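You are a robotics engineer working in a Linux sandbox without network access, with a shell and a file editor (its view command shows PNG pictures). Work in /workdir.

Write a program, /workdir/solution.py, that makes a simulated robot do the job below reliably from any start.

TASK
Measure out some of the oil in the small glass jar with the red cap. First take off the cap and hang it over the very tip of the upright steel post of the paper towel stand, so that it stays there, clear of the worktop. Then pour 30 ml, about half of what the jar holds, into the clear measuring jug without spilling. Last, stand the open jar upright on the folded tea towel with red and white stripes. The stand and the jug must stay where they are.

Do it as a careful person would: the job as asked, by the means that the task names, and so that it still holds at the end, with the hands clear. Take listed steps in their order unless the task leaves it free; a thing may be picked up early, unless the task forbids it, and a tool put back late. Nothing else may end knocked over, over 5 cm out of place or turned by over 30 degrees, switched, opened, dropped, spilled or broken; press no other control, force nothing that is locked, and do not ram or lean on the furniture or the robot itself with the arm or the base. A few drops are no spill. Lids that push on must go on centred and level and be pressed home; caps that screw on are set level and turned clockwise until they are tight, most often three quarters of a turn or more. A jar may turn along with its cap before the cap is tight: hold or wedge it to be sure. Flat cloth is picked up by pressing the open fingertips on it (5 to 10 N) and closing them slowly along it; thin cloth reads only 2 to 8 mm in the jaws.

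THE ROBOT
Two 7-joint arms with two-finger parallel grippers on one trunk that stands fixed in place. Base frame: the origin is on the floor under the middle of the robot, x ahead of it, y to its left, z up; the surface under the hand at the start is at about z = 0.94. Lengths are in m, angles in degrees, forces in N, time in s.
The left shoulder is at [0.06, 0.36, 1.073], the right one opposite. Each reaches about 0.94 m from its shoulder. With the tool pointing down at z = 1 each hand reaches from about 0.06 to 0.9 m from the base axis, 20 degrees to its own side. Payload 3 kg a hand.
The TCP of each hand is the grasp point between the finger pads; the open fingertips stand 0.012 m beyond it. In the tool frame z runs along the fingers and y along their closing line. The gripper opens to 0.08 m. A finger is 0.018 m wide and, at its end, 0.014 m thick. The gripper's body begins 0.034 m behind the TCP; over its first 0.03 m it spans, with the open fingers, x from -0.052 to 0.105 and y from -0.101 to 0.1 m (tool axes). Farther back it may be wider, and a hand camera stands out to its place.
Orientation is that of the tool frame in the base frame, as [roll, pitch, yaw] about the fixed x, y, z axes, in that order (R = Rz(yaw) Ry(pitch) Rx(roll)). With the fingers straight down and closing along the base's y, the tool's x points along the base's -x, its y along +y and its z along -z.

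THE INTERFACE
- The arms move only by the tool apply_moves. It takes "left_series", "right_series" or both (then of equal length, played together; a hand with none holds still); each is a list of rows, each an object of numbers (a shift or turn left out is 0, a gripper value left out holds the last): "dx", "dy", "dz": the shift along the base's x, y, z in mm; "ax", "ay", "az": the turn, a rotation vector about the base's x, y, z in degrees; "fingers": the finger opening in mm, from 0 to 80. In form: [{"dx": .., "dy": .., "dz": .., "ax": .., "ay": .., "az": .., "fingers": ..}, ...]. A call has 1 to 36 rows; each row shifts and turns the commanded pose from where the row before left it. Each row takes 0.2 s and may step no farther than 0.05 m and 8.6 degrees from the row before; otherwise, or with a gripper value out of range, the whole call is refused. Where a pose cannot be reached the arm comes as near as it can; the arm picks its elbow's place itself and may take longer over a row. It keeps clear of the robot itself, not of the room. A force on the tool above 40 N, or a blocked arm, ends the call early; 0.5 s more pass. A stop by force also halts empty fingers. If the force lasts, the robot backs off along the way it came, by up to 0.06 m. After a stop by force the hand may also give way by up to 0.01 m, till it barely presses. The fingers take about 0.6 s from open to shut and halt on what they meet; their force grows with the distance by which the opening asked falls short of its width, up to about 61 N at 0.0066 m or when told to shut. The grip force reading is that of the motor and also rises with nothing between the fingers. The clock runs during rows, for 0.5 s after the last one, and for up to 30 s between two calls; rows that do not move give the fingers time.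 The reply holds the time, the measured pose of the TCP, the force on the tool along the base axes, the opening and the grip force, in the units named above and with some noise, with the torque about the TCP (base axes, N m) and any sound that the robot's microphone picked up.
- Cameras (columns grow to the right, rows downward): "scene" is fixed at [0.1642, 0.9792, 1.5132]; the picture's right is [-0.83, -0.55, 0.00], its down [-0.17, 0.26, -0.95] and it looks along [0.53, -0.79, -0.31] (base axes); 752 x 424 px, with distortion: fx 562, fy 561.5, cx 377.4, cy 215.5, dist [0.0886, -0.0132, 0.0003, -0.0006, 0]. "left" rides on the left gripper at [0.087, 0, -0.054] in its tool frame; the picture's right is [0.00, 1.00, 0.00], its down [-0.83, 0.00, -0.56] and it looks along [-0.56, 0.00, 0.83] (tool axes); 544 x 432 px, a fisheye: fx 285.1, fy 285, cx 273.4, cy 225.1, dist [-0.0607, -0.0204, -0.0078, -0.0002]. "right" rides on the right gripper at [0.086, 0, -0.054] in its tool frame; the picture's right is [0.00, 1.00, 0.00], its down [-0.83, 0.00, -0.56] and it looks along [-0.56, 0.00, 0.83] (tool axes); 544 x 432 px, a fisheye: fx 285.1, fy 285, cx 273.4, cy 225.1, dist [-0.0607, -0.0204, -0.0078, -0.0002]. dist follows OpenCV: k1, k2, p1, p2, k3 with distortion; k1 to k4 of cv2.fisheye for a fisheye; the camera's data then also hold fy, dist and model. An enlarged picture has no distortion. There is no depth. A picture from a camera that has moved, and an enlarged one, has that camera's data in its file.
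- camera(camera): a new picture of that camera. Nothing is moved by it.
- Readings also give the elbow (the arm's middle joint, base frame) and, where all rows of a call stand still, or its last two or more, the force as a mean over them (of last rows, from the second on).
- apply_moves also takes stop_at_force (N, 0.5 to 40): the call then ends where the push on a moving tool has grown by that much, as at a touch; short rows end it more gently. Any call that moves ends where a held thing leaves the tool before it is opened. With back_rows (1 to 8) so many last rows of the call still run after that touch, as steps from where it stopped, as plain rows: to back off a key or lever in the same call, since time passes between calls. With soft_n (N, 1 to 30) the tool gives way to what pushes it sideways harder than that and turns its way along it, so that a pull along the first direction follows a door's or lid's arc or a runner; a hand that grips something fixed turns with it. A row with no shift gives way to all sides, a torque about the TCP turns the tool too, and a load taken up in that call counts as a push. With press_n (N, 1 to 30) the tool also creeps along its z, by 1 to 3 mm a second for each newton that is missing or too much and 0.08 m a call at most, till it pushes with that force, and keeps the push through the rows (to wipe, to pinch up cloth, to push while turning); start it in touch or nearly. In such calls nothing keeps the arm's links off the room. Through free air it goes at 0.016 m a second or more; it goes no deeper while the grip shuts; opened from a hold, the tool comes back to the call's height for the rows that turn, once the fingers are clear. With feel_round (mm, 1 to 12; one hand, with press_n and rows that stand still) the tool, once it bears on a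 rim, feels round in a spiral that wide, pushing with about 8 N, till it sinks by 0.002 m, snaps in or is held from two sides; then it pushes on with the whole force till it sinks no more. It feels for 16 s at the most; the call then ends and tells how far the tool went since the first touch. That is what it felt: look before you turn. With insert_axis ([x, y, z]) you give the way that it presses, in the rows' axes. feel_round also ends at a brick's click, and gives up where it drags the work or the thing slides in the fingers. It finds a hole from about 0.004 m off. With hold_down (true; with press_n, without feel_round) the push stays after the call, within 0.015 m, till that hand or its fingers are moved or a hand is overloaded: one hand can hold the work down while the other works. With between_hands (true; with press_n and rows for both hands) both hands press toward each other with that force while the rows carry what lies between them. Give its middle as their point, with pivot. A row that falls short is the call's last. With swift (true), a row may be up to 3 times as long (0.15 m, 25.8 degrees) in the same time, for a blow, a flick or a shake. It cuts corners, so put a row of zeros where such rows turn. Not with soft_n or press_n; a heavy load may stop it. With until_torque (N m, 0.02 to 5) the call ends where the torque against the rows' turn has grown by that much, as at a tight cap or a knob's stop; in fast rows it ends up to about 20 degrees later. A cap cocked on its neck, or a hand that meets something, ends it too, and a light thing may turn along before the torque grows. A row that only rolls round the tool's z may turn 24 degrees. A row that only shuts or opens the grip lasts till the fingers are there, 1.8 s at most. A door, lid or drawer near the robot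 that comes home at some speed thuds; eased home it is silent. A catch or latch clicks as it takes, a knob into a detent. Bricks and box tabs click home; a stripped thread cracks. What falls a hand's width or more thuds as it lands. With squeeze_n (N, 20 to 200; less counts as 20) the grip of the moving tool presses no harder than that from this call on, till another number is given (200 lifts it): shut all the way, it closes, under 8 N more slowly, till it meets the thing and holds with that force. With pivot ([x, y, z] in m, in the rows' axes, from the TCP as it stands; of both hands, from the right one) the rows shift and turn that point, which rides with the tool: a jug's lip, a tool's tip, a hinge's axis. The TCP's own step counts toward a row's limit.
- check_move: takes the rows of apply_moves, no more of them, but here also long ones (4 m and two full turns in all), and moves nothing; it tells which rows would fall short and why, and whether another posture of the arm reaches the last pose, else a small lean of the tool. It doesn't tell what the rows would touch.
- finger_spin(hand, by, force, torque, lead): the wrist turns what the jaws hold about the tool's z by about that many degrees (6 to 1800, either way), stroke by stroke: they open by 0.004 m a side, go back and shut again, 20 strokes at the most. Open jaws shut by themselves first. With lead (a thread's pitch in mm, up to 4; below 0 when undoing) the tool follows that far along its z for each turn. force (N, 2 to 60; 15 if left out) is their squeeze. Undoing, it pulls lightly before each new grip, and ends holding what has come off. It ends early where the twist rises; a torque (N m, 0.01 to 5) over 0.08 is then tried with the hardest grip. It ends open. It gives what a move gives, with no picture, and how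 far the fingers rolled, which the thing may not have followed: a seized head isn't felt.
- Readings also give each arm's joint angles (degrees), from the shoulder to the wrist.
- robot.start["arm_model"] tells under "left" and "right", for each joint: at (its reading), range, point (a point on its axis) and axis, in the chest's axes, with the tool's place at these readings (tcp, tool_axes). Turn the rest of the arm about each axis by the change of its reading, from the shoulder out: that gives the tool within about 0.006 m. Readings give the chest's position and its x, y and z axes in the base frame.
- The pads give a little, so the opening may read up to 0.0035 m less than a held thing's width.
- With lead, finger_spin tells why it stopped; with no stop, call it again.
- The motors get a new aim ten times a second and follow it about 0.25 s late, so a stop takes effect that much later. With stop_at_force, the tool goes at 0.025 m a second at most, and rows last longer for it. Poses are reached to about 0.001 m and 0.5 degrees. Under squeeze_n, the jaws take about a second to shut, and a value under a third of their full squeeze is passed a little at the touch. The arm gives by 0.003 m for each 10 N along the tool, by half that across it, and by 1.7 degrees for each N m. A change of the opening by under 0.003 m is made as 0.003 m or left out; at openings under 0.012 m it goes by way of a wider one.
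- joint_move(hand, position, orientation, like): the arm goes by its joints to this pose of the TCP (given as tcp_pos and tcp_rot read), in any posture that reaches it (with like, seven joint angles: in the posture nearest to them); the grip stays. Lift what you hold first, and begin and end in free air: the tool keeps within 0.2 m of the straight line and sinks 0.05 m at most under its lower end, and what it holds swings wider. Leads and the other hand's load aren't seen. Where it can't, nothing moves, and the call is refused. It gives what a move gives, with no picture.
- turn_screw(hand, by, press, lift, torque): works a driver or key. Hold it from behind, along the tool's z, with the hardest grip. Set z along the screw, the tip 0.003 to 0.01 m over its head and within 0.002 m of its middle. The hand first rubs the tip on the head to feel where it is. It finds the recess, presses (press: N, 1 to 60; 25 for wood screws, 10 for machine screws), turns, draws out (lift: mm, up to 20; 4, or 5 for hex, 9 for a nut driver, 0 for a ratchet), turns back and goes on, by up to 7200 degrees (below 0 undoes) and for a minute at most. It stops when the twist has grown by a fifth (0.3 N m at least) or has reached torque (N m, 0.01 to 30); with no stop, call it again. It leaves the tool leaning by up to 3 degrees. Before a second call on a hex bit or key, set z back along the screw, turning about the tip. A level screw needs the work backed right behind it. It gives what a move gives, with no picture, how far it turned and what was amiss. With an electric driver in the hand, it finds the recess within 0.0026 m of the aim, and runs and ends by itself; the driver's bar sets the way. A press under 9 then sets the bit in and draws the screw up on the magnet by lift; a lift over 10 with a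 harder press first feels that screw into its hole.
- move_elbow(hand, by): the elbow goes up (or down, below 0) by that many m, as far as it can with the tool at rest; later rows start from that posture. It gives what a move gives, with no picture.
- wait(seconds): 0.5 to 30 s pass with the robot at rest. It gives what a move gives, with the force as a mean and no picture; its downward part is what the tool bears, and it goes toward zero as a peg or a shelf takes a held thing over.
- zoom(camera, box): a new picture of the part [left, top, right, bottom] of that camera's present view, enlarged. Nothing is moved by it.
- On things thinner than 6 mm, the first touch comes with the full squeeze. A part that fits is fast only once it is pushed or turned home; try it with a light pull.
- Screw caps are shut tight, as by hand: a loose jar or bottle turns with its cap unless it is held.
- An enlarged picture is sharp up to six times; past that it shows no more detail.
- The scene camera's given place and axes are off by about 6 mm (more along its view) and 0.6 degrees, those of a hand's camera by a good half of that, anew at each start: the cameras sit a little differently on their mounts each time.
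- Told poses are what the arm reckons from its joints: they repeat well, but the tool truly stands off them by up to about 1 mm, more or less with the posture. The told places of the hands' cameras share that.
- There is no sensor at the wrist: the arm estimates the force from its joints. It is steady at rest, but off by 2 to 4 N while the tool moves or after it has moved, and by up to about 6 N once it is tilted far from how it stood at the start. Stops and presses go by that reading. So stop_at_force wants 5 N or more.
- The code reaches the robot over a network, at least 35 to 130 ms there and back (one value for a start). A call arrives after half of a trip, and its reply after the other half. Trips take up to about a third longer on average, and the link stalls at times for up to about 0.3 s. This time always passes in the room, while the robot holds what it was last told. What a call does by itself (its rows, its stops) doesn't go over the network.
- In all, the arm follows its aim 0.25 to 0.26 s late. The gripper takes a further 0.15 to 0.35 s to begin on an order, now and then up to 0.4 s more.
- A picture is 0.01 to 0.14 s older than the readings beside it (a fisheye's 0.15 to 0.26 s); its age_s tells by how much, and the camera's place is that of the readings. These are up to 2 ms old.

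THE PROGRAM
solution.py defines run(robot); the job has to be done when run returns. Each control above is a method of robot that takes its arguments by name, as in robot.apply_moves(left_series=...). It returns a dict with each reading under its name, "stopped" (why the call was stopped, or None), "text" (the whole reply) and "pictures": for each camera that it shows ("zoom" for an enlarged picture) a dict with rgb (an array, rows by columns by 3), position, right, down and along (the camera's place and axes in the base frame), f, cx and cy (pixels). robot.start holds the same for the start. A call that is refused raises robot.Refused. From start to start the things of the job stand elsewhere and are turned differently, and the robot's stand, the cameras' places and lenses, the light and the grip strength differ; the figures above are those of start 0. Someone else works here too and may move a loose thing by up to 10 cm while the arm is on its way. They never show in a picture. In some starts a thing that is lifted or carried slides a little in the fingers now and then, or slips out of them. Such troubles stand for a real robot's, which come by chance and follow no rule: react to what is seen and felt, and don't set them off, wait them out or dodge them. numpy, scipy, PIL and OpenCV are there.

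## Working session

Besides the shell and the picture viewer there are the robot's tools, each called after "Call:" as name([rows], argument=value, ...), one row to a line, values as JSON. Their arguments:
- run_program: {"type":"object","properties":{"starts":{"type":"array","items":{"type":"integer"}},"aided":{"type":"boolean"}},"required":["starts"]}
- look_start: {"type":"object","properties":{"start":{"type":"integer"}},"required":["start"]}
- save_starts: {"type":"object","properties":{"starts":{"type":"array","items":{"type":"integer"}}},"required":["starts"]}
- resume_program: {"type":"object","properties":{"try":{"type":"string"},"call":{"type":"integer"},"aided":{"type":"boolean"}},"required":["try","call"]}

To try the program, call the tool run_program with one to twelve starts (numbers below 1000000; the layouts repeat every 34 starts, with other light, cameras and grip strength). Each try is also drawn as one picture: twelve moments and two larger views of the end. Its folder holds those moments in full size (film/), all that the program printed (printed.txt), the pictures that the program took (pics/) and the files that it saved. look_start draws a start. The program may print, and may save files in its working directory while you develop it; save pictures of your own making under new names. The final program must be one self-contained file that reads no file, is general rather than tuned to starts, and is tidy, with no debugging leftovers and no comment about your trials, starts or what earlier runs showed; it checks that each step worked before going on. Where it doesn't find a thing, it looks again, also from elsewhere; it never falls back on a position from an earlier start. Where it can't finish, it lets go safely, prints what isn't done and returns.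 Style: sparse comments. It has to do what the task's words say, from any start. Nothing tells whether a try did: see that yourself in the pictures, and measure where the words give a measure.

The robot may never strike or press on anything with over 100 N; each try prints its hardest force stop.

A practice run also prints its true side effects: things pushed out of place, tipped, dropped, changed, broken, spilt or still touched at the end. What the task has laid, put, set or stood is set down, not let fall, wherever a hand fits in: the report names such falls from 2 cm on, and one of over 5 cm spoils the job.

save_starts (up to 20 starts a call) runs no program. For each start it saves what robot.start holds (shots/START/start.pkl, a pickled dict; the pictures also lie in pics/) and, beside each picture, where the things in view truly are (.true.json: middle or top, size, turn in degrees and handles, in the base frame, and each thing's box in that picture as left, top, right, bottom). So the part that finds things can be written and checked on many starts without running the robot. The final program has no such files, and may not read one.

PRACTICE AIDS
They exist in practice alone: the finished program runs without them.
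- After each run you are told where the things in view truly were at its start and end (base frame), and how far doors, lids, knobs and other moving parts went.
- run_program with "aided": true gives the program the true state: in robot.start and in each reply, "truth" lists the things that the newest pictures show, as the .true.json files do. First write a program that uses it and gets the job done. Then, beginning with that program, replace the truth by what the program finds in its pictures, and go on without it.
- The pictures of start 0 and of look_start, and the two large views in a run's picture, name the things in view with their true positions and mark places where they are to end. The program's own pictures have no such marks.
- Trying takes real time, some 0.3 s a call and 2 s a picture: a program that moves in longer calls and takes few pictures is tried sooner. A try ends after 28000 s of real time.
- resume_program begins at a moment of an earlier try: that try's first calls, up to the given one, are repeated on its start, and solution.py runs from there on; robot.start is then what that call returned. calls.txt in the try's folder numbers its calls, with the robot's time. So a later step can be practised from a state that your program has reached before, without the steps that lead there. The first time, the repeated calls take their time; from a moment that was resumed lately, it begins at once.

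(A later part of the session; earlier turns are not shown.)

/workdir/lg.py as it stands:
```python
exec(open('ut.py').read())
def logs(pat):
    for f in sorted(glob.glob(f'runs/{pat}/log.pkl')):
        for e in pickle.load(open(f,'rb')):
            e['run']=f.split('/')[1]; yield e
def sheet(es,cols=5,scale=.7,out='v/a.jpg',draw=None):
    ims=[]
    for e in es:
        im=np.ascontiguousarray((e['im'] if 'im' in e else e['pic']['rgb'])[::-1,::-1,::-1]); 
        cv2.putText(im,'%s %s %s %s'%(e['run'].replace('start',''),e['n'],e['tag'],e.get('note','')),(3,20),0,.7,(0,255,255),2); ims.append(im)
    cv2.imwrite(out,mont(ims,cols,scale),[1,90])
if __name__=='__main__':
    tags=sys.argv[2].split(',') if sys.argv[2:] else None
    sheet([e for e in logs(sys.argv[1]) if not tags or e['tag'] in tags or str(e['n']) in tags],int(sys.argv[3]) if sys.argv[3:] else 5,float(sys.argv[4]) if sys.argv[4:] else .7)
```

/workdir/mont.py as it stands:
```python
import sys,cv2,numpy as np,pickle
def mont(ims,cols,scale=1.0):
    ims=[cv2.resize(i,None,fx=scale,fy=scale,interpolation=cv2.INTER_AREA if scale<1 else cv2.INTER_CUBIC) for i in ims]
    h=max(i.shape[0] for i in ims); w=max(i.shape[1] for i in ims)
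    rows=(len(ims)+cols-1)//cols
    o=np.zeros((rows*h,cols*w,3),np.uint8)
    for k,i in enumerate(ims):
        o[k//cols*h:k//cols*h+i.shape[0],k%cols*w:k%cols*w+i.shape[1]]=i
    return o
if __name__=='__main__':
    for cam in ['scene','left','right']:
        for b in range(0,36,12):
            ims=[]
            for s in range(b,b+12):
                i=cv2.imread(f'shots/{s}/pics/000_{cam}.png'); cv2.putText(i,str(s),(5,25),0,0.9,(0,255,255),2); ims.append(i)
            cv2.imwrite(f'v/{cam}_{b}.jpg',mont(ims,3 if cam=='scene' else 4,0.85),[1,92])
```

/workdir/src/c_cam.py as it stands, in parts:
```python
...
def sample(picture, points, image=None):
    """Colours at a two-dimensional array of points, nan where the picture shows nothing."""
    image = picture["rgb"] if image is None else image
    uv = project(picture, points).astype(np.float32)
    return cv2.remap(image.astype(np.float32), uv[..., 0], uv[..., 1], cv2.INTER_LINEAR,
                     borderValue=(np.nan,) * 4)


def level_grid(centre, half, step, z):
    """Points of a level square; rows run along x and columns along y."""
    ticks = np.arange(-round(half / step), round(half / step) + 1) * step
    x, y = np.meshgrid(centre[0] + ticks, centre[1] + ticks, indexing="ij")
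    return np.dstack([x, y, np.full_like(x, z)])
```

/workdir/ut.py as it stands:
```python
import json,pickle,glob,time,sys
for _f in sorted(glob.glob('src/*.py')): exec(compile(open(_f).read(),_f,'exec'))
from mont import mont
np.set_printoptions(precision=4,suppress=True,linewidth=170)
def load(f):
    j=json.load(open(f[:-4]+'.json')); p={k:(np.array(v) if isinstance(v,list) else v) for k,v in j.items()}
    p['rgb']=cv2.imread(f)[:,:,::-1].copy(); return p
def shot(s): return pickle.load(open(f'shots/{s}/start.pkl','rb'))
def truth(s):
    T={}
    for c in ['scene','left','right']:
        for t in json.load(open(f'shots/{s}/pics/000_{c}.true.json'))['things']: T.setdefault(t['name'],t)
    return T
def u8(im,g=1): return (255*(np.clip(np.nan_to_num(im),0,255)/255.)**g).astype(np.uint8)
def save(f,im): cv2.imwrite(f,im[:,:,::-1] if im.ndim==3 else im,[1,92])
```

Call:
run_program(starts=[6,18,19,32], aided=true)

```text
start 6: the program ran to its end; ended at 276 s after 148 calls; force stops 0; side effects: none; picture: runs/010_start6/film.png
truly, at the start (base frame, m): spice jar middle [0.543, 0.214, 0.991], turned -39.0 degrees; lid middle [0.543, 0.214, 1.037], turned -39.0 degrees; paper towel stand middle [0.621, 0.501, 1.097], turned -154.0 degrees; measuring jug middle [0.306, 0.588, 1.012], turned 21.0 degrees; folded tea towel middle [0.532, 0.88, 0.948], turned 177.0 degrees
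truly, at the end (base frame, m): spice jar middle [0.528, 0.879, 1.008], turned 99.0 degrees; lid middle [0.621, 0.501, 1.246], turned 64.0 degrees; paper towel stand middle [0.621, 0.501, 1.097], turned -154.0 degrees; measuring jug middle [0.306, 0.588, 1.012], turned 21.0 degrees; folded tea towel middle [0.532, 0.88, 0.948], turned 177.0 degrees; drinking glass middle [0.69, 0.083, 1.022], turned -135.0 degrees
truly, parts that move: dishwasher program dial turns from 0 (shut) to 240 (open) degrees: 0 at the start, 0 to 0 on the way, 0 at the end
 right [0.3998, -0.0383, 1.2816] F [1.3, 2.5, 2.7] w 0.08 0.0  
122 apply 230.6 (5) right [0.3997, 0.0018, 1.2817] F [2.0, -0.5, 2.9] w 0.08 0.2  
123 apply 232.3 (4) right [0.3998, 0.0019, 1.2818] F [-0.1, -0.6, 3.4] w 0.0447 67.6  
124 apply 234.2 (4) left [0.3998, -0.0021, 1.3084] F [-0.3, 0.7, 2.0] w 0.0796 0.1  
125 apply 236.2 (4) left [0.4, 0.0883, 1.3081] F [-1.0, -1.5, 1.7] w 0.0796 0.2  
126 joint 240.6 (7) left [0.4115, 0.1117, 1.3535] F [0.4, -0.7, -0.1] w 0.0796 0.0  dq 0.6[ 19 -32  -6 126  62  82 -87]
127 joint 242.1 (3) left [0.4004, 0.0453, 1.4123] F [1.7, 1.7, 1.9] w 0.0796 0.0  dq 0.4[ 22 -25   5 105  38  81 -62]
  pic 129 ring left jar [0.401, 0.0, 1.31] 0 6.0 lid [0.621, 0.501, 1.246] 6 {'right': [0.4, -0.0, 1.311]}
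130 apply 244.5 (2) left [0.401, 0.024, 1.3866] F [2.4, 2.1, 1.3] w 0.0796 0.1  
131 apply 247.1 (5) left [0.401, -0.0016, 1.3554] F [-1.1, 1.6, 0.1] w 0.0796 0.1  
132 apply 249.1 (4) left [0.4007, -0.0019, 1.3562] F [-2.6, 0.3, 2.9] w 0.0329 67.8  
133 apply 251.0 (4) right [0.3995, 0.0019, 1.2817] F [0.9, 2.7, 2.6] w 0.0796 0.1  
134 apply 253.4 (5) right [0.3996, -0.1177, 1.2818] F [1.8, 2.0, 1.8] w 0.0796 0.1  
135 joint 257.3 (9) left [0.3694, 0.7706, 1.3206] F [3.8, 0.7, 2.5] w 0.0329 67.9  dq 1.6[-28 -25 -28 116  21  60 -55]
136 joint 259.8 (6) left [0.4815, 0.8776, 1.1566] F [2.7, 0.7, 1.6] w 0.0329 68.0  dq 1.8[-24   9 -35 105  49  53 -80]
  pic 138 towel left jar [0.479, 0.877, 1.11] 0 99.0 lid [0.621, 0.501, 1.246] 6 {'left': [0.4808, 0.8775, 1.11]}
  pic 139 check left jar [0.479, 0.878, 1.11] 0 99.0 lid [0.621, 0.501, 1.246] 6 {'left': [0.4808, 0.8775, 1.11]}
140 apply 263.2 (5) left [0.5318, 0.8794, 1.0863] F [4.3, 1.7, 0.7] w 0.0329 68.0  
  pic 142 check left jar [0.529, 0.88, 1.04] 0 99.0 lid [0.621, 0.501, 1.246] 6 {'left': [0.5307, 0.8799, 1.04]}
143 apply 268.9 (9) left [0.5312, 0.8801, 1.0541] F [5.4, 1.7, 1.8] w 0.0329 67.7 stopped in row 19 (left hand): the force on the tool changed by as much as was asked; the commanded pose now lies on the row's line, as far along as the tool got 
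144 apply 271.7 (5) left [0.5325, 0.88, 1.0533] F [5.0, 2.2, 1.9] w 0.0598 0.0  
145 apply 272.9 (2) left [0.5091, 0.8787, 1.08] F [3.7, 2.3, 1.3] w 0.0598 0.1  
146 apply 274.9 (3) left [0.5097, 0.8783, 1.1605] F [3.1, 0.7, 1.4] w 0.0598 0.1  
  pic 148 ring left jar [0.528, 0.879, 1.008] 0 99.0 lid [0.621, 0.501, 1.246] 6 {}
{'joint_move': 172, 'wait': 103, 'camera': 5, 'zoom': 27, 'apply_moves': 359, 'finger_spin': 39}

start 18: the program ran to its end; ended at 259 s after 135 calls; force stops 0; side effects: none; picture: runs/010_start18/film.png
truly, at the start (base frame, m): spice jar middle [0.576, -0.144, 0.991], turned 115.0 degrees; lid middle [0.576, -0.144, 1.037], turned 115.0 degrees; paper towel stand middle [0.829, -0.043, 1.097], turned 6.0 degrees; measuring jug middle [0.726, 0.298, 1.012], turned -71.0 degrees; folded tea towel middle [0.978, 0.268, 0.948], turned 113.0 degrees
truly, at the end (base frame, m): spice jar middle [0.931, 0.3, 1.008], turned -121.0 degrees; lid middle [0.828, -0.043, 1.246], turned 72.0 degrees; paper towel stand middle [0.829, -0.043, 1.097], turned 6.0 degrees; measuring jug middle [0.726, 0.298, 1.012], turned -71.0 degrees; folded tea towel middle [0.978, 0.268, 0.948], turned 113.0 degrees
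truly, parts that move: dishwasher program dial turns from 0 (shut) to 240 (open) degrees: 0 at the start, 0 to 0 on the way, 0 at the end
F [-3.3, -5.9, -2.7] w 0.08 0.0  
109 apply 204.3 (5) right [0.3999, 0.0013, 1.2837] F [-4.4, -4.7, -1.8] w 0.08 0.0  
110 apply 206.1 (3) right [0.3999, 0.0015, 1.2836] F [-4.4, -4.3, -1.2] w 0.0449 61.9  
111 apply 208.7 (5) left [0.4007, -0.0014, 1.3072] F [1.2, 1.2, 0.4] w 0.0798 0.1  
112 apply 210.7 (4) left [0.4, 0.0883, 1.3072] F [2.0, 0.6, 1.7] w 0.0798 0.1  
113 joint 222.0 (18) left [0.4108, 0.104, 1.3777] F [-0.2, 2.3, 2.1] w 0.0798 0.0  dq 0.2[  18  -38   -4  138   91   73 -100]
114 joint 224.0 (4) left [0.4004, 0.0449, 1.4178] F [0.1, 2.0, 0.4] w 0.0798 0.2  dq 0.8[ 16 -25   9 103  40  84 -63]
  pic 116 ring left jar [0.4, 0.0, 1.316] 0 -174.0 lid [0.828, -0.043, 1.246] 7 {'right': [0.4, 0.0, 1.317]}
117 apply 226.4 (2) left [0.4001, 0.0241, 1.392] F [-0.1, 1.9, 1.2] w 0.0798 0.1  
118 apply 228.9 (5) left [0.3995, -0.0015, 1.3612] F [0.1, 0.9, 0.8] w 0.0798 0.0  
119 apply 231.1 (4) left [0.4002, -0.0017, 1.3617] F [0.4, 0.4, 1.6] w 0.0329 62.0  
120 apply 232.9 (3) right [0.3998, 0.0019, 1.2836] F [-5.3, -3.6, -1.5] w 0.0798 0.1  
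121 apply 235.3 (5) right [0.3999, -0.1181, 1.2834] F [-4.1, -2.5, -2.6] w 0.0798 0.1  
122 joint 241.4 (11) left [0.6907, 0.1058, 1.3109] F [0.9, 2.6, -0.5] w 0.0329 62.3  dq 1.5[  8   7   7  87  35  61 -57]
123 joint 243.1 (4) left [0.8948, 0.3267, 1.1558] F [-1.1, 2.5, 1.9] w 0.0329 61.9  dq 0.4[ -2  38   1  63  29  49 -50]
  pic 125 towel left jar [0.892, 0.327, 1.11] 1 -121.0 lid [0.828, -0.043, 1.246] 7 {'left': [0.8941, 0.3273, 1.11]}
  pic 126 check left jar [0.892, 0.327, 1.11] 1 -121.0 lid [0.828, -0.043, 1.246] 7 {'left': [0.8941, 0.3273, 1.11]}
127 apply 247.1 (5) left [0.935, 0.298, 1.086] F [-0.1, 3.2, 0.4] w 0.0329 62.2  
  pic 129 check left jar [0.932, 0.299, 1.04] 1 -121.0 lid [0.828, -0.043, 1.246] 7 {'left': [0.9347, 0.2981, 1.04]}
130 apply 252.7 (8) left [0.9353, 0.2981, 1.0539] F [-1.8, 0.8, 2.2] w 0.0329 61.9 stopped in row 19 (left hand): the force on the tool changed by as much as was asked; the commanded pose now lies on the row's line, as far along as the tool got 
131 apply 254.5 (3) left [0.9354, 0.2981, 1.0539] F [-1.1, 0.6, 1.6] w 0.06 0.1  
132 apply 255.6 (2) left [0.9171, 0.3106, 1.0802] F [0.8, 3.2, -2.6] w 0.06 0.0  
133 apply 257.6 (2) left [0.9168, 0.3107, 1.1596] F [-0.5, 1.3, -0.1] w 0.06 0.0  
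  pic 135 ring left jar [0.931, 0.3, 1.008] 0 -121.0 lid [0.828, -0.043, 1.246] 7 {}
{'joint_move': 210, 'wait': 102, 'camera': 4, 'zoom': 23, 'apply_moves': 354, 'finger_spin': 41}

start 19: the program ran to its end; ended at 291 s after 153 calls; force stops 0; side effects: none; picture: runs/010_start19/film.png
truly, at the start (base frame, m): spice jar middle [0.532, 0.021, 0.991], turned -10.0 degrees; lid middle [0.532, 0.021, 1.037], turned -10.0 degrees; paper towel stand middle [0.598, 0.406, 1.097], turned 129.0 degrees; measuring jug middle [0.388, 0.489, 1.012], turned 118.0 degrees; folded tea towel middle [0.486, 0.791, 0.948], turned 96.0 degrees
truly, at the end (base frame, m): spice jar middle [0.482, 0.789, 1.008], turned 105.0 degrees; lid middle [0.599, 0.405, 1.246], turned 55.0 degrees; paper towel stand middle [0.598, 0.406, 1.097], turned 129.0 degrees; measuring jug middle [0.388, 0.489, 1.012], turned 118.0 degrees; folded tea towel middle [0.487, 0.791, 0.948], turned 96.0 degrees; drinking glass middle [0.69, 0.012, 1.022], turned -135.0 degrees
truly, parts that move: dishwasher program dial turns from 0 (shut) to 240 (open) degrees: 0 at the start, 0 to 0 on the way, 0 at the end
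[2.3, -5.1, 2.6] w 0.0801 0.0  
127 apply 247.7 (6) right [0.4006, 0.0007, 1.2842] F [2.9, -3.2, 3.1] w 0.0801 0.1  
128 apply 249.7 (5) right [0.4008, 0.0006, 1.2842] F [3.0, -3.1, 3.1] w 0.0448 64.9  
129 apply 251.5 (4) left [0.4008, -0.0025, 1.3082] F [3.5, -1.2, -3.7] w 0.0798 0.1  
130 apply 253.6 (4) left [0.4011, 0.0883, 1.3084] F [3.6, -3.9, -3.3] w 0.0798 0.1  
131 joint 257.0 (6) left [0.3761, 0.0787, 1.4302] F [3.6, -0.7, -3.1] w 0.0798 0.1  dq 1.3[ 14 -35   2 119  64  82 -76]
132 joint 258.4 (3) left [0.401, 0.044, 1.4153] F [2.1, 0.9, -0.9] w 0.0798 0.1  dq 0.6[ 20 -25   7 104  38  82 -63]
  pic 134 ring left jar [0.401, -0.001, 1.314] 0 0.0 lid [0.599, 0.405, 1.246] 7 {'right': [0.401, -0.001, 1.314]}
135 apply 261.0 (3) left [0.4014, 0.0236, 1.3905] F [3.5, 0.6, -0.3] w 0.0798 0.1  
136 apply 263.8 (6) left [0.4011, -0.0019, 1.3599] F [3.6, 0.1, -0.7] w 0.0798 0.0  
137 apply 265.9 (4) left [0.401, -0.0023, 1.3601] F [3.8, -0.9, 0.8] w 0.0325 64.9  
138 apply 268.1 (5) right [0.4007, 0.0008, 1.2847] F [1.6, -3.3, 4.6] w 0.0798 0.0  
139 apply 270.7 (6) right [0.4005, -0.119, 1.2843] F [1.3, -2.3, 1.0] w 0.0798 0.0  
140 joint 273.3 (6) left [0.4437, 0.5722, 1.2352] F [3.3, -1.8, 0.2] w 0.0325 64.6  dq 0.7[-14 -40 -19 141  20  49 -54]
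141 joint 274.9 (4) left [0.4379, 0.7778, 1.1556] F [2.6, -1.0, 0.3] w 0.0325 65.4  dq 1.0[-14 -17 -35 133  25  29 -54]
  pic 143 towel left jar [0.437, 0.777, 1.109] 0 106.0 lid [0.599, 0.405, 1.246] 7 {'left': [0.4365, 0.7774, 1.11]}
  pic 144 check left jar [0.437, 0.777, 1.109] 0 106.0 lid [0.599, 0.405, 1.246] 7 {'left': [0.4365, 0.7774, 1.11]}
145 apply 278.4 (5) left [0.4869, 0.7909, 1.0858] F [1.5, 0.4, 0.1] w 0.0325 65.3  
  pic 147 check left jar [0.485, 0.79, 1.039] 0 106.0 lid [0.599, 0.405, 1.246] 7 {'left': [0.4848, 0.7907, 1.04]}
148 apply 284.6 (10) left [0.4856, 0.7904, 1.0523] F [0.2, -0.7, 5.2] w 0.0329 64.8 stopped in row 21 (left hand): the force on the tool changed by as much as was asked; the commanded pose now lies on the row's line, as far along as the tool got 
149 apply 286.9 (5) left [0.4858, 0.7903, 1.0527] F [1.8, 0.5, 0.7] w 0.0598 0.0  
150 apply 288.1 (2) left [0.4645, 0.7847, 1.0776] F [3.4, 0.5, 1.2] w 0.0598 0.0  
151 apply 290.1 (3) left [0.4643, 0.7852, 1.1582] F [2.6, 0.7, -0.6] w 0.0598 0.1  
  pic 153 ring left jar [0.482, 0.789, 1.008] 0 105.0 lid [0.599, 0.405, 1.246] 7 {}
{'joint_move': 255, 'wait': 115, 'camera': 4, 'zoom': 22, 'apply_moves': 398, 'finger_spin': 46}

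start 32: the program ran to its end; ended at 241 s after 134 calls; force stops 0; side effects: none; picture: runs/010_start32/film.png
truly, at the start (base frame, m): spice jar middle [0.718, -0.264, 0.991], turned 135.0 degrees; lid middle [0.718, -0.264, 1.037], turned 135.0 degrees; paper towel stand middle [0.892, -0.011, 1.097], turned -69.0 degrees; measuring jug middle [0.623, -0.056, 1.012], turned -66.0 degrees; folded tea towel middle [0.737, 0.258, 0.948], turned -156.0 degrees
truly, at the end (base frame, m): spice jar middle [0.734, 0.258, 1.008], turned -114.0 degrees; lid middle [0.892, -0.01, 1.246], turned 72.0 degrees; paper towel stand middle [0.892, -0.011, 1.097], turned -69.0 degrees; measuring jug middle [0.623, -0.056, 1.012], turned -66.0 degrees; folded tea towel middle [0.738, 0.258, 0.948], turned -156.0 degrees
314] 0 180.0 lid [0.892, -0.01, 1.246] 10 {'left': [0.4, -0.0, 1.314]}
108 apply 198.9 (4) right [0.3997, -0.038, 1.283] F [0.6, -3.4, 1.1] w 0.0799 0.0  
109 apply 201.6 (5) right [0.4002, 0.0021, 1.2829] F [0.3, -3.3, 2.2] w 0.0799 0.0  
110 apply 203.3 (3) right [0.4003, 0.0021, 1.2829] F [0.3, -3.4, 2.3] w 0.0449 63.4  
111 apply 205.1 (3) left [0.4, -0.0018, 1.3069] F [-1.6, -1.0, 1.1] w 0.0799 0.0  
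112 apply 207.1 (3) left [0.3999, 0.0884, 1.3064] F [-1.6, -1.1, 0.5] w 0.0799 0.0  
113 joint 209.5 (4) left [0.4164, 0.1061, 1.35] F [-1.7, 0.0, -0.5] w 0.0799 0.0  dq 1.3[ 11 -35   0 133  79  79 -95]
114 joint 211.2 (3) left [0.4002, 0.0452, 1.4155] F [0.3, 0.4, -0.5] w 0.0799 0.1  dq 0.7[ 16 -25   9 104  40  83 -64]
  pic 116 ring left jar [0.4, 0.0, 1.313] 0 180.0 lid [0.892, -0.01, 1.246] 10 {'right': [0.4, 0.0, 1.314]}
117 apply 213.6 (2) left [0.4002, 0.0248, 1.3893] F [0.0, 0.6, 1.0] w 0.0799 0.2  
118 apply 216.4 (5) left [0.3995, -0.0014, 1.3594] F [0.4, 0.8, 0.4] w 0.0799 0.0  
119 apply 218.6 (4) left [0.3997, -0.0011, 1.3599] F [1.4, -1.3, 3.2] w 0.0328 62.6  
120 apply 220.3 (4) right [0.3999, 0.0018, 1.2827] F [-0.3, -3.7, 2.6] w 0.0799 0.1  
121 apply 222.7 (5) right [0.3999, -0.1182, 1.2823] F [-1.0, -3.2, 1.6] w 0.0799 0.1  
122 joint 225.3 (5) left [0.6914, 0.2783, 1.156] F [0.9, 0.6, -0.9] w 0.0328 63.2  dq 1.9[  8  -2  -1 123  27  23 -38]
  pic 124 towel left jar [0.69, 0.278, 1.109] 0 -114.0 lid [0.892, -0.01, 1.246] 10 {'left': [0.69, 0.2785, 1.11]}
  pic 125 check left jar [0.69, 0.278, 1.109] 0 -114.0 lid [0.892, -0.01, 1.246] 10 {'left': [0.69, 0.2785, 1.11]}
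126 apply 228.6 (4) left [0.7369, 0.2574, 1.0854] F [1.3, 0.2, 0.4] w 0.0328 63.0  
  pic 128 check left jar [0.736, 0.258, 1.039] 0 -114.0 lid [0.892, -0.01, 1.246] 10 {'left': [0.7358, 0.2585, 1.04]}
129 apply 234.6 (10) left [0.7371, 0.2577, 1.0531] F [0.9, -0.1, 1.8] w 0.0328 62.6 stopped in row 21 (left hand): the force on the tool changed by as much as was asked; the commanded pose now lies on the row's line, as far along as the tool got 
130 apply 236.4 (4) left [0.737, 0.2578, 1.0523] F [0.8, -0.1, -0.2] w 0.0596 0.0  
131 apply 237.6 (2) left [0.7157, 0.2668, 1.0787] F [1.1, -0.5, -0.5] w 0.0596 0.0  
132 apply 239.6 (3) left [0.7159, 0.267, 1.1591] F [1.5, -0.6, -1.0] w 0.0596 0.1  
  pic 134 ring left jar [0.734, 0.258, 1.008] 0 -114.0 lid [0.892, -0.01, 1.246] 10 {}
{'joint_move': 163, 'wait': 102, 'camera': 4, 'zoom': 27, 'apply_moves': 348, 'finger_spin': 41}
```

```bash
cd /workdir; for r in runs/01*; do echo $r; tail -n 1 $r/printed.txt; ls -l --time-style=full-iso $r/solution.py $r/printed.txt | awk '{print $7}'; done
```

```text
runs/010_start18
{'joint_move': 210, 'wait': 102, 'camera': 4, 'zoom': 23, 'apply_moves': 354, 'finger_spin': 41}
05:58:39.288366868
05:46:00.697177161
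runs/010_start19
{'joint_move': 255, 'wait': 115, 'camera': 4, 'zoom': 22, 'apply_moves': 398, 'finger_spin': 46}
06:00:15.848370941
05:46:00.774901167
runs/010_start32
{'joint_move': 163, 'wait': 102, 'camera': 4, 'zoom': 27, 'apply_moves': 348, 'finger_spin': 41}
05:57:38.708364313
05:46:00.298424946
runs/010_start6
{'joint_move': 172, 'wait': 103, 'camera': 5, 'zoom': 27, 'apply_moves': 359, 'finger_spin': 39}
05:58:00.812365245
05:46:00.883840555
```

```bash
cd /workdir; grep -h "dq [0-9][0-9]\+\.\|dq [4-9]\." runs/010*/printed.txt | cut -c1-150; grep "tilts\|level\|finge\|stopped" runs/010*/printed.txt | grep -v "as much as" | cut -c10-170; python3 lg.py "010*" level,jug,towel,post 9 .4
```

```text
17 joint 28.9 (9) right [0.3996, 0.0008, 1.3625] F [0.3, -0.7, -1.3] w 0.0386 62.8  dq 4.1[ 28  -5  17  80   2 104 -45]
33 joint 50.9 (5) right [0.377, -0.0636, 1.4738] F [-1.2, -2.5, 0.6] w 0.08 0.0  dq 5.8[ 31   0  12  54   0 126 -88]
73 joint 133.8 (3) right [0.646, -0.1092, 1.328] F [-1.3, -2.2, -1.7] w 0.08 0.1  dq 4.7[ 23  -6  -2 104  20  44 -31]
4 joint 11.9 (2) left [0.5216, 0.0442, 1.1078] F [1.7, 0.0, 0.0] w 0.0801 0.1  dq 4.4[ 20  -8  11 127  18  45 -45]
37 joint 62.0 (6) left [0.3822, -0.0021, 1.4378] F [1.4, -0.3, 0.7] w 0.0798 0.0  dq 6.0[ 38   2  17  60 -14 117  36]
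39 joint 65.6 (4) left [0.3999, 0.0003, 1.4058] F [0.1, 1.1, 1.5] w 0.0798 0.1  dq 5.0[ 34   0  13  67   0 113 -43]
52 joint 109.7 (4) left [0.3773, -0.0037, 1.4414] F [1.6, 0.0, 0.1] w 0.07 0.1  dq 4.0[ 31  -4  12  68  11 110  59]
108 joint 209.6 (7) left [0.3533, 0.4596, 1.3281] F [5.9, -2.1, -5.9] w 0.0451 63.6  dq 5.0[-19 -58 -26 152  69  78 -96]
33 joint 51.1 (3) left [0.4142, 0.0557, 1.4458] F [0.0, 1.0, -0.4] w 0.08 0.0  dq 4.3[ 31   1  11  58   0 120 -33]
start18/printed.txt:tilts (80, 85)
start18/printed.txt:41 finge 84.2 (41) right [0.3998, 0.0002, 1.3755] F [-1.0, -2.1, -0.8] w 0.0382 27.7 it has come off its thread and is still held 0.0], [0.0,
start18/printed.txt:  pic 77 level right jar [0.4, 0.0, 1.316] 1 180.0 lid [0.828, -0.043, 1.246] 7 {'left': [0.4001, 0.0002, 1.3161]}
start18/printed.txt:  pic 90 level right jar [0.4, -0.001, 1.316] 0 -175.0 lid [0.828, -0.043, 1.246] 7 {'left': [0.4, -0.0, 1.316]}
start18/printed.txt:  pic 103 level right jar [0.4, 0.0, 1.317] 0 -175.0 lid [0.828, -0.043, 1.246] 7 {'left': [0.4, -0.001, 1.316]}
start18/printed.txt:{'joint_move': 210, 'wait': 102, 'camera': 4, 'zoom': 23, 'apply_moves': 354, 'finger_spin': 41}
start19/printed.txt:tilts (82, 87)
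start19/printed.txt:46 finge 97.7 (46) left [0.4006, -0.0001, 1.3741] F [0.5, -0.1, 1.3] w 0.0381 25.0 it has come off its thread and is still held 0.0], [0.0, 0
start19/printed.txt:  pic 91 level right jar [0.401, 0.0, 1.314] 0 0.0 lid [0.599, 0.405, 1.246] 7 {'left': [0.401, 0.0, 1.314]}
start19/printed.txt:  pic 106 level right jar [0.401, 0.0, 1.315] 0 0.0 lid [0.599, 0.405, 1.246] 7 {'left': [0.401, 0.0, 1.314]}
start19/printed.txt:  pic 121 level right jar [0.401, -0.001, 1.314] 0 0.0 lid [0.599, 0.405, 1.246] 7 {'left': [0.401, 0.0, 1.315]}
start19/printed.txt:{'joint_move': 255, 'wait': 115, 'camera': 4, 'zoom': 22, 'apply_moves': 398, 'finger_spin': 46}
start32/printed.txt:tilts (81, 84)
start32/printed.txt:42 finge 84.3 (41) right [0.4005, -0.0002, 1.3738] F [-1.0, -0.2, 0.5] w 0.0381 30.1 it has come off its thread and is still held 0.0], [0.0,
start32/printed.txt:  pic 77 level right jar [0.4, 0.0, 1.313] 0 180.0 lid [0.892, -0.01, 1.246] 10 {'left': [0.4001, -0.0, 1.3148]}
start32/printed.txt:  pic 90 level right jar [0.4, 0.0, 1.314] 0 180.0 lid [0.892, -0.01, 1.246] 10 {'left': [0.4, -0.0, 1.313]}
start32/printed.txt:  pic 103 level right jar [0.4, 0.0, 1.314] 0 180.0 lid [0.892, -0.01, 1.246] 10 {'left': [0.4, -0.0, 1.314]}
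start32/printed.txt:{'joint_move': 163, 'wait': 102, 'camera': 4, 'zoom': 27, 'apply_moves': 348, 'finger_spin': 41}
start6/printed.txt:tilts (81, 85)
start6/printed.txt:41 finge 84.2 (39) left [0.4007, 0.0003, 1.3736] F [0.4, 0.7, -1.9] w 0.0382 27.2 it has come off its thread and is still held 0.0], [0.0, 0.0
start6/printed.txt:  pic 86 level right jar [0.4, 0.0, 1.314] 0 0.0 lid [0.621, 0.501, 1.246] 6 {'left': [0.4, 0.0, 1.314]}
start6/printed.txt:  pic 101 level right jar [0.4, 0.0, 1.311] 0 6.0 lid [0.621, 0.501, 1.246] 6 {'left': [0.4, -0.0, 1.314]}
start6/printed.txt:  pic 116 level right jar [0.4, 0.0, 1.311] 0 6.0 lid [0.621, 0.501, 1.246] 6 {'left': [0.4, -0.0, 1.311]}
start6/printed.txt:{'joint_move': 172, 'wait': 103, 'camera': 5, 'zoom': 27, 'apply_moves': 359, 'finger_spin': 39}
```

View /workdir/v/a.jpg

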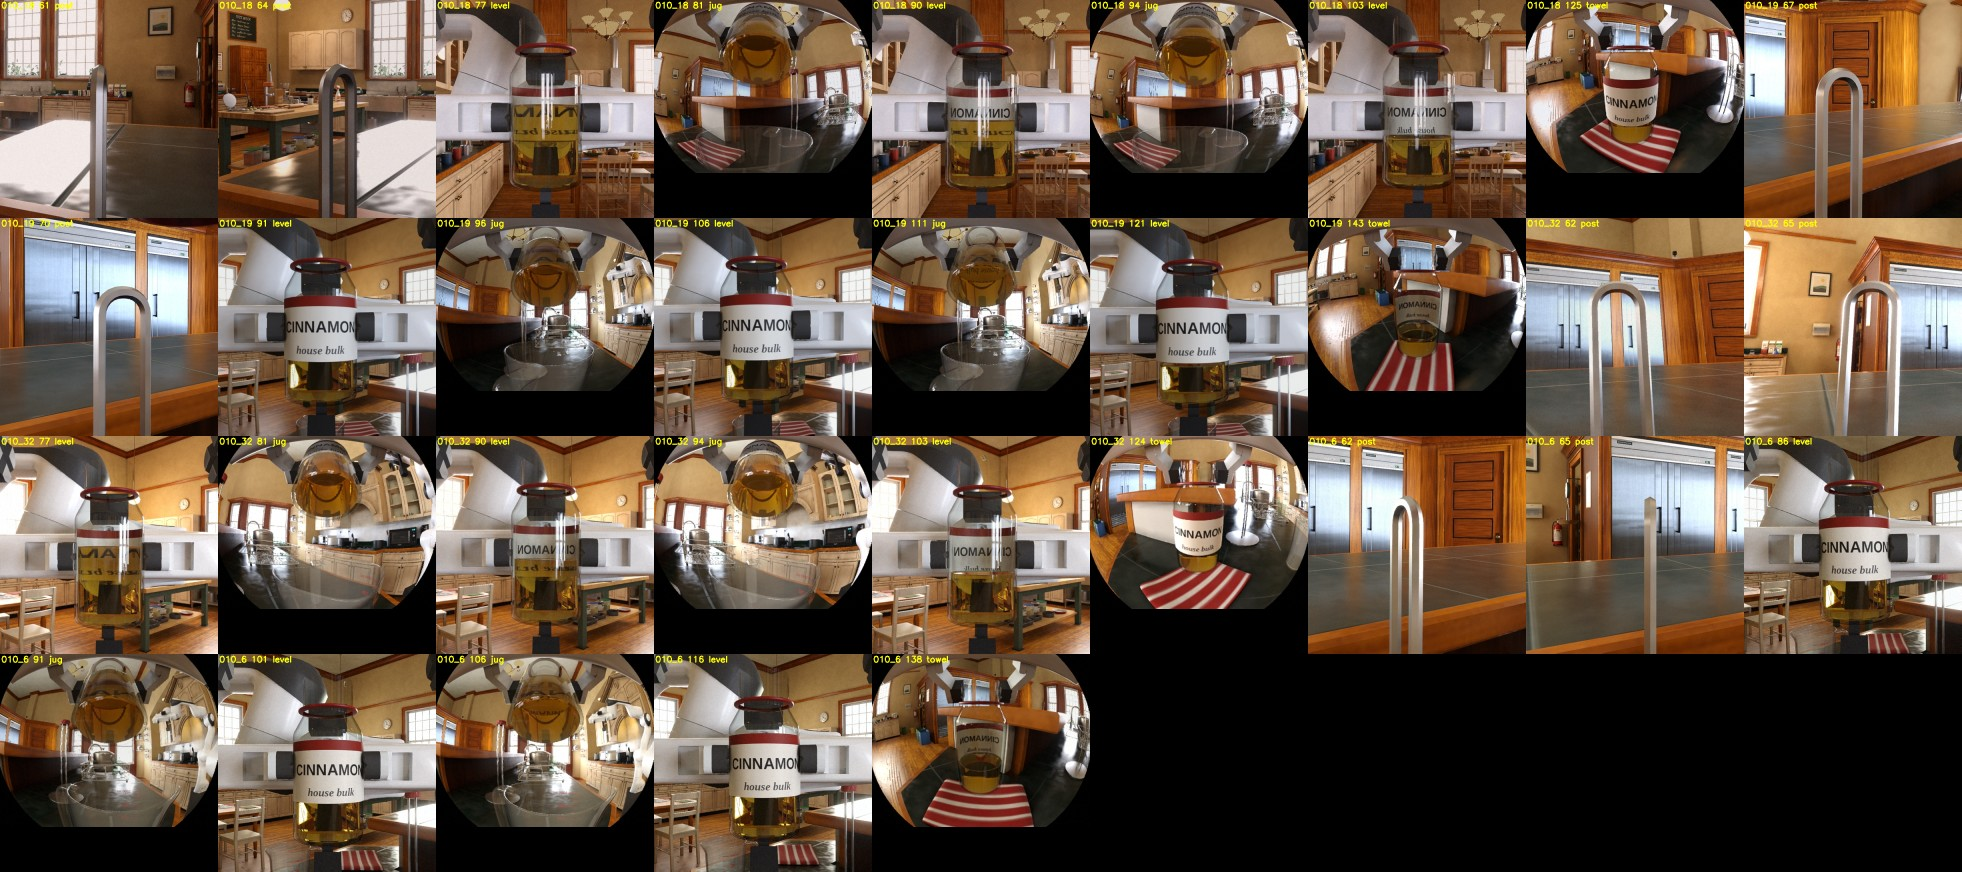

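```bash
cd /workdir; python3 - <<'E'
exec(open('ut.py').read())
ims=[]
for s in range(0,36,2):
    P=shot(s)['pictures']; T=truth(s)
    for c,name,z in (('left','measuring jug',1.085),('right','measuring jug',1.085),('right','paper towel stand',.95)):
        G=level_grid(T[name]['centre'],.12,.00125,z)
        im=u8(sample(P[c],G),.55)[::-1,::-1,::-1].copy()
        cv2.circle(im,(96,96),2,(0,255,0),-1); cv2.putText(im,str(s),(2,14),0,.5,(0,255,255),1); ims.append(im)
cv2.imwrite('v/a.jpg',mont(ims,9,1.1),[1,90])
E
```

```text
(no output)
```

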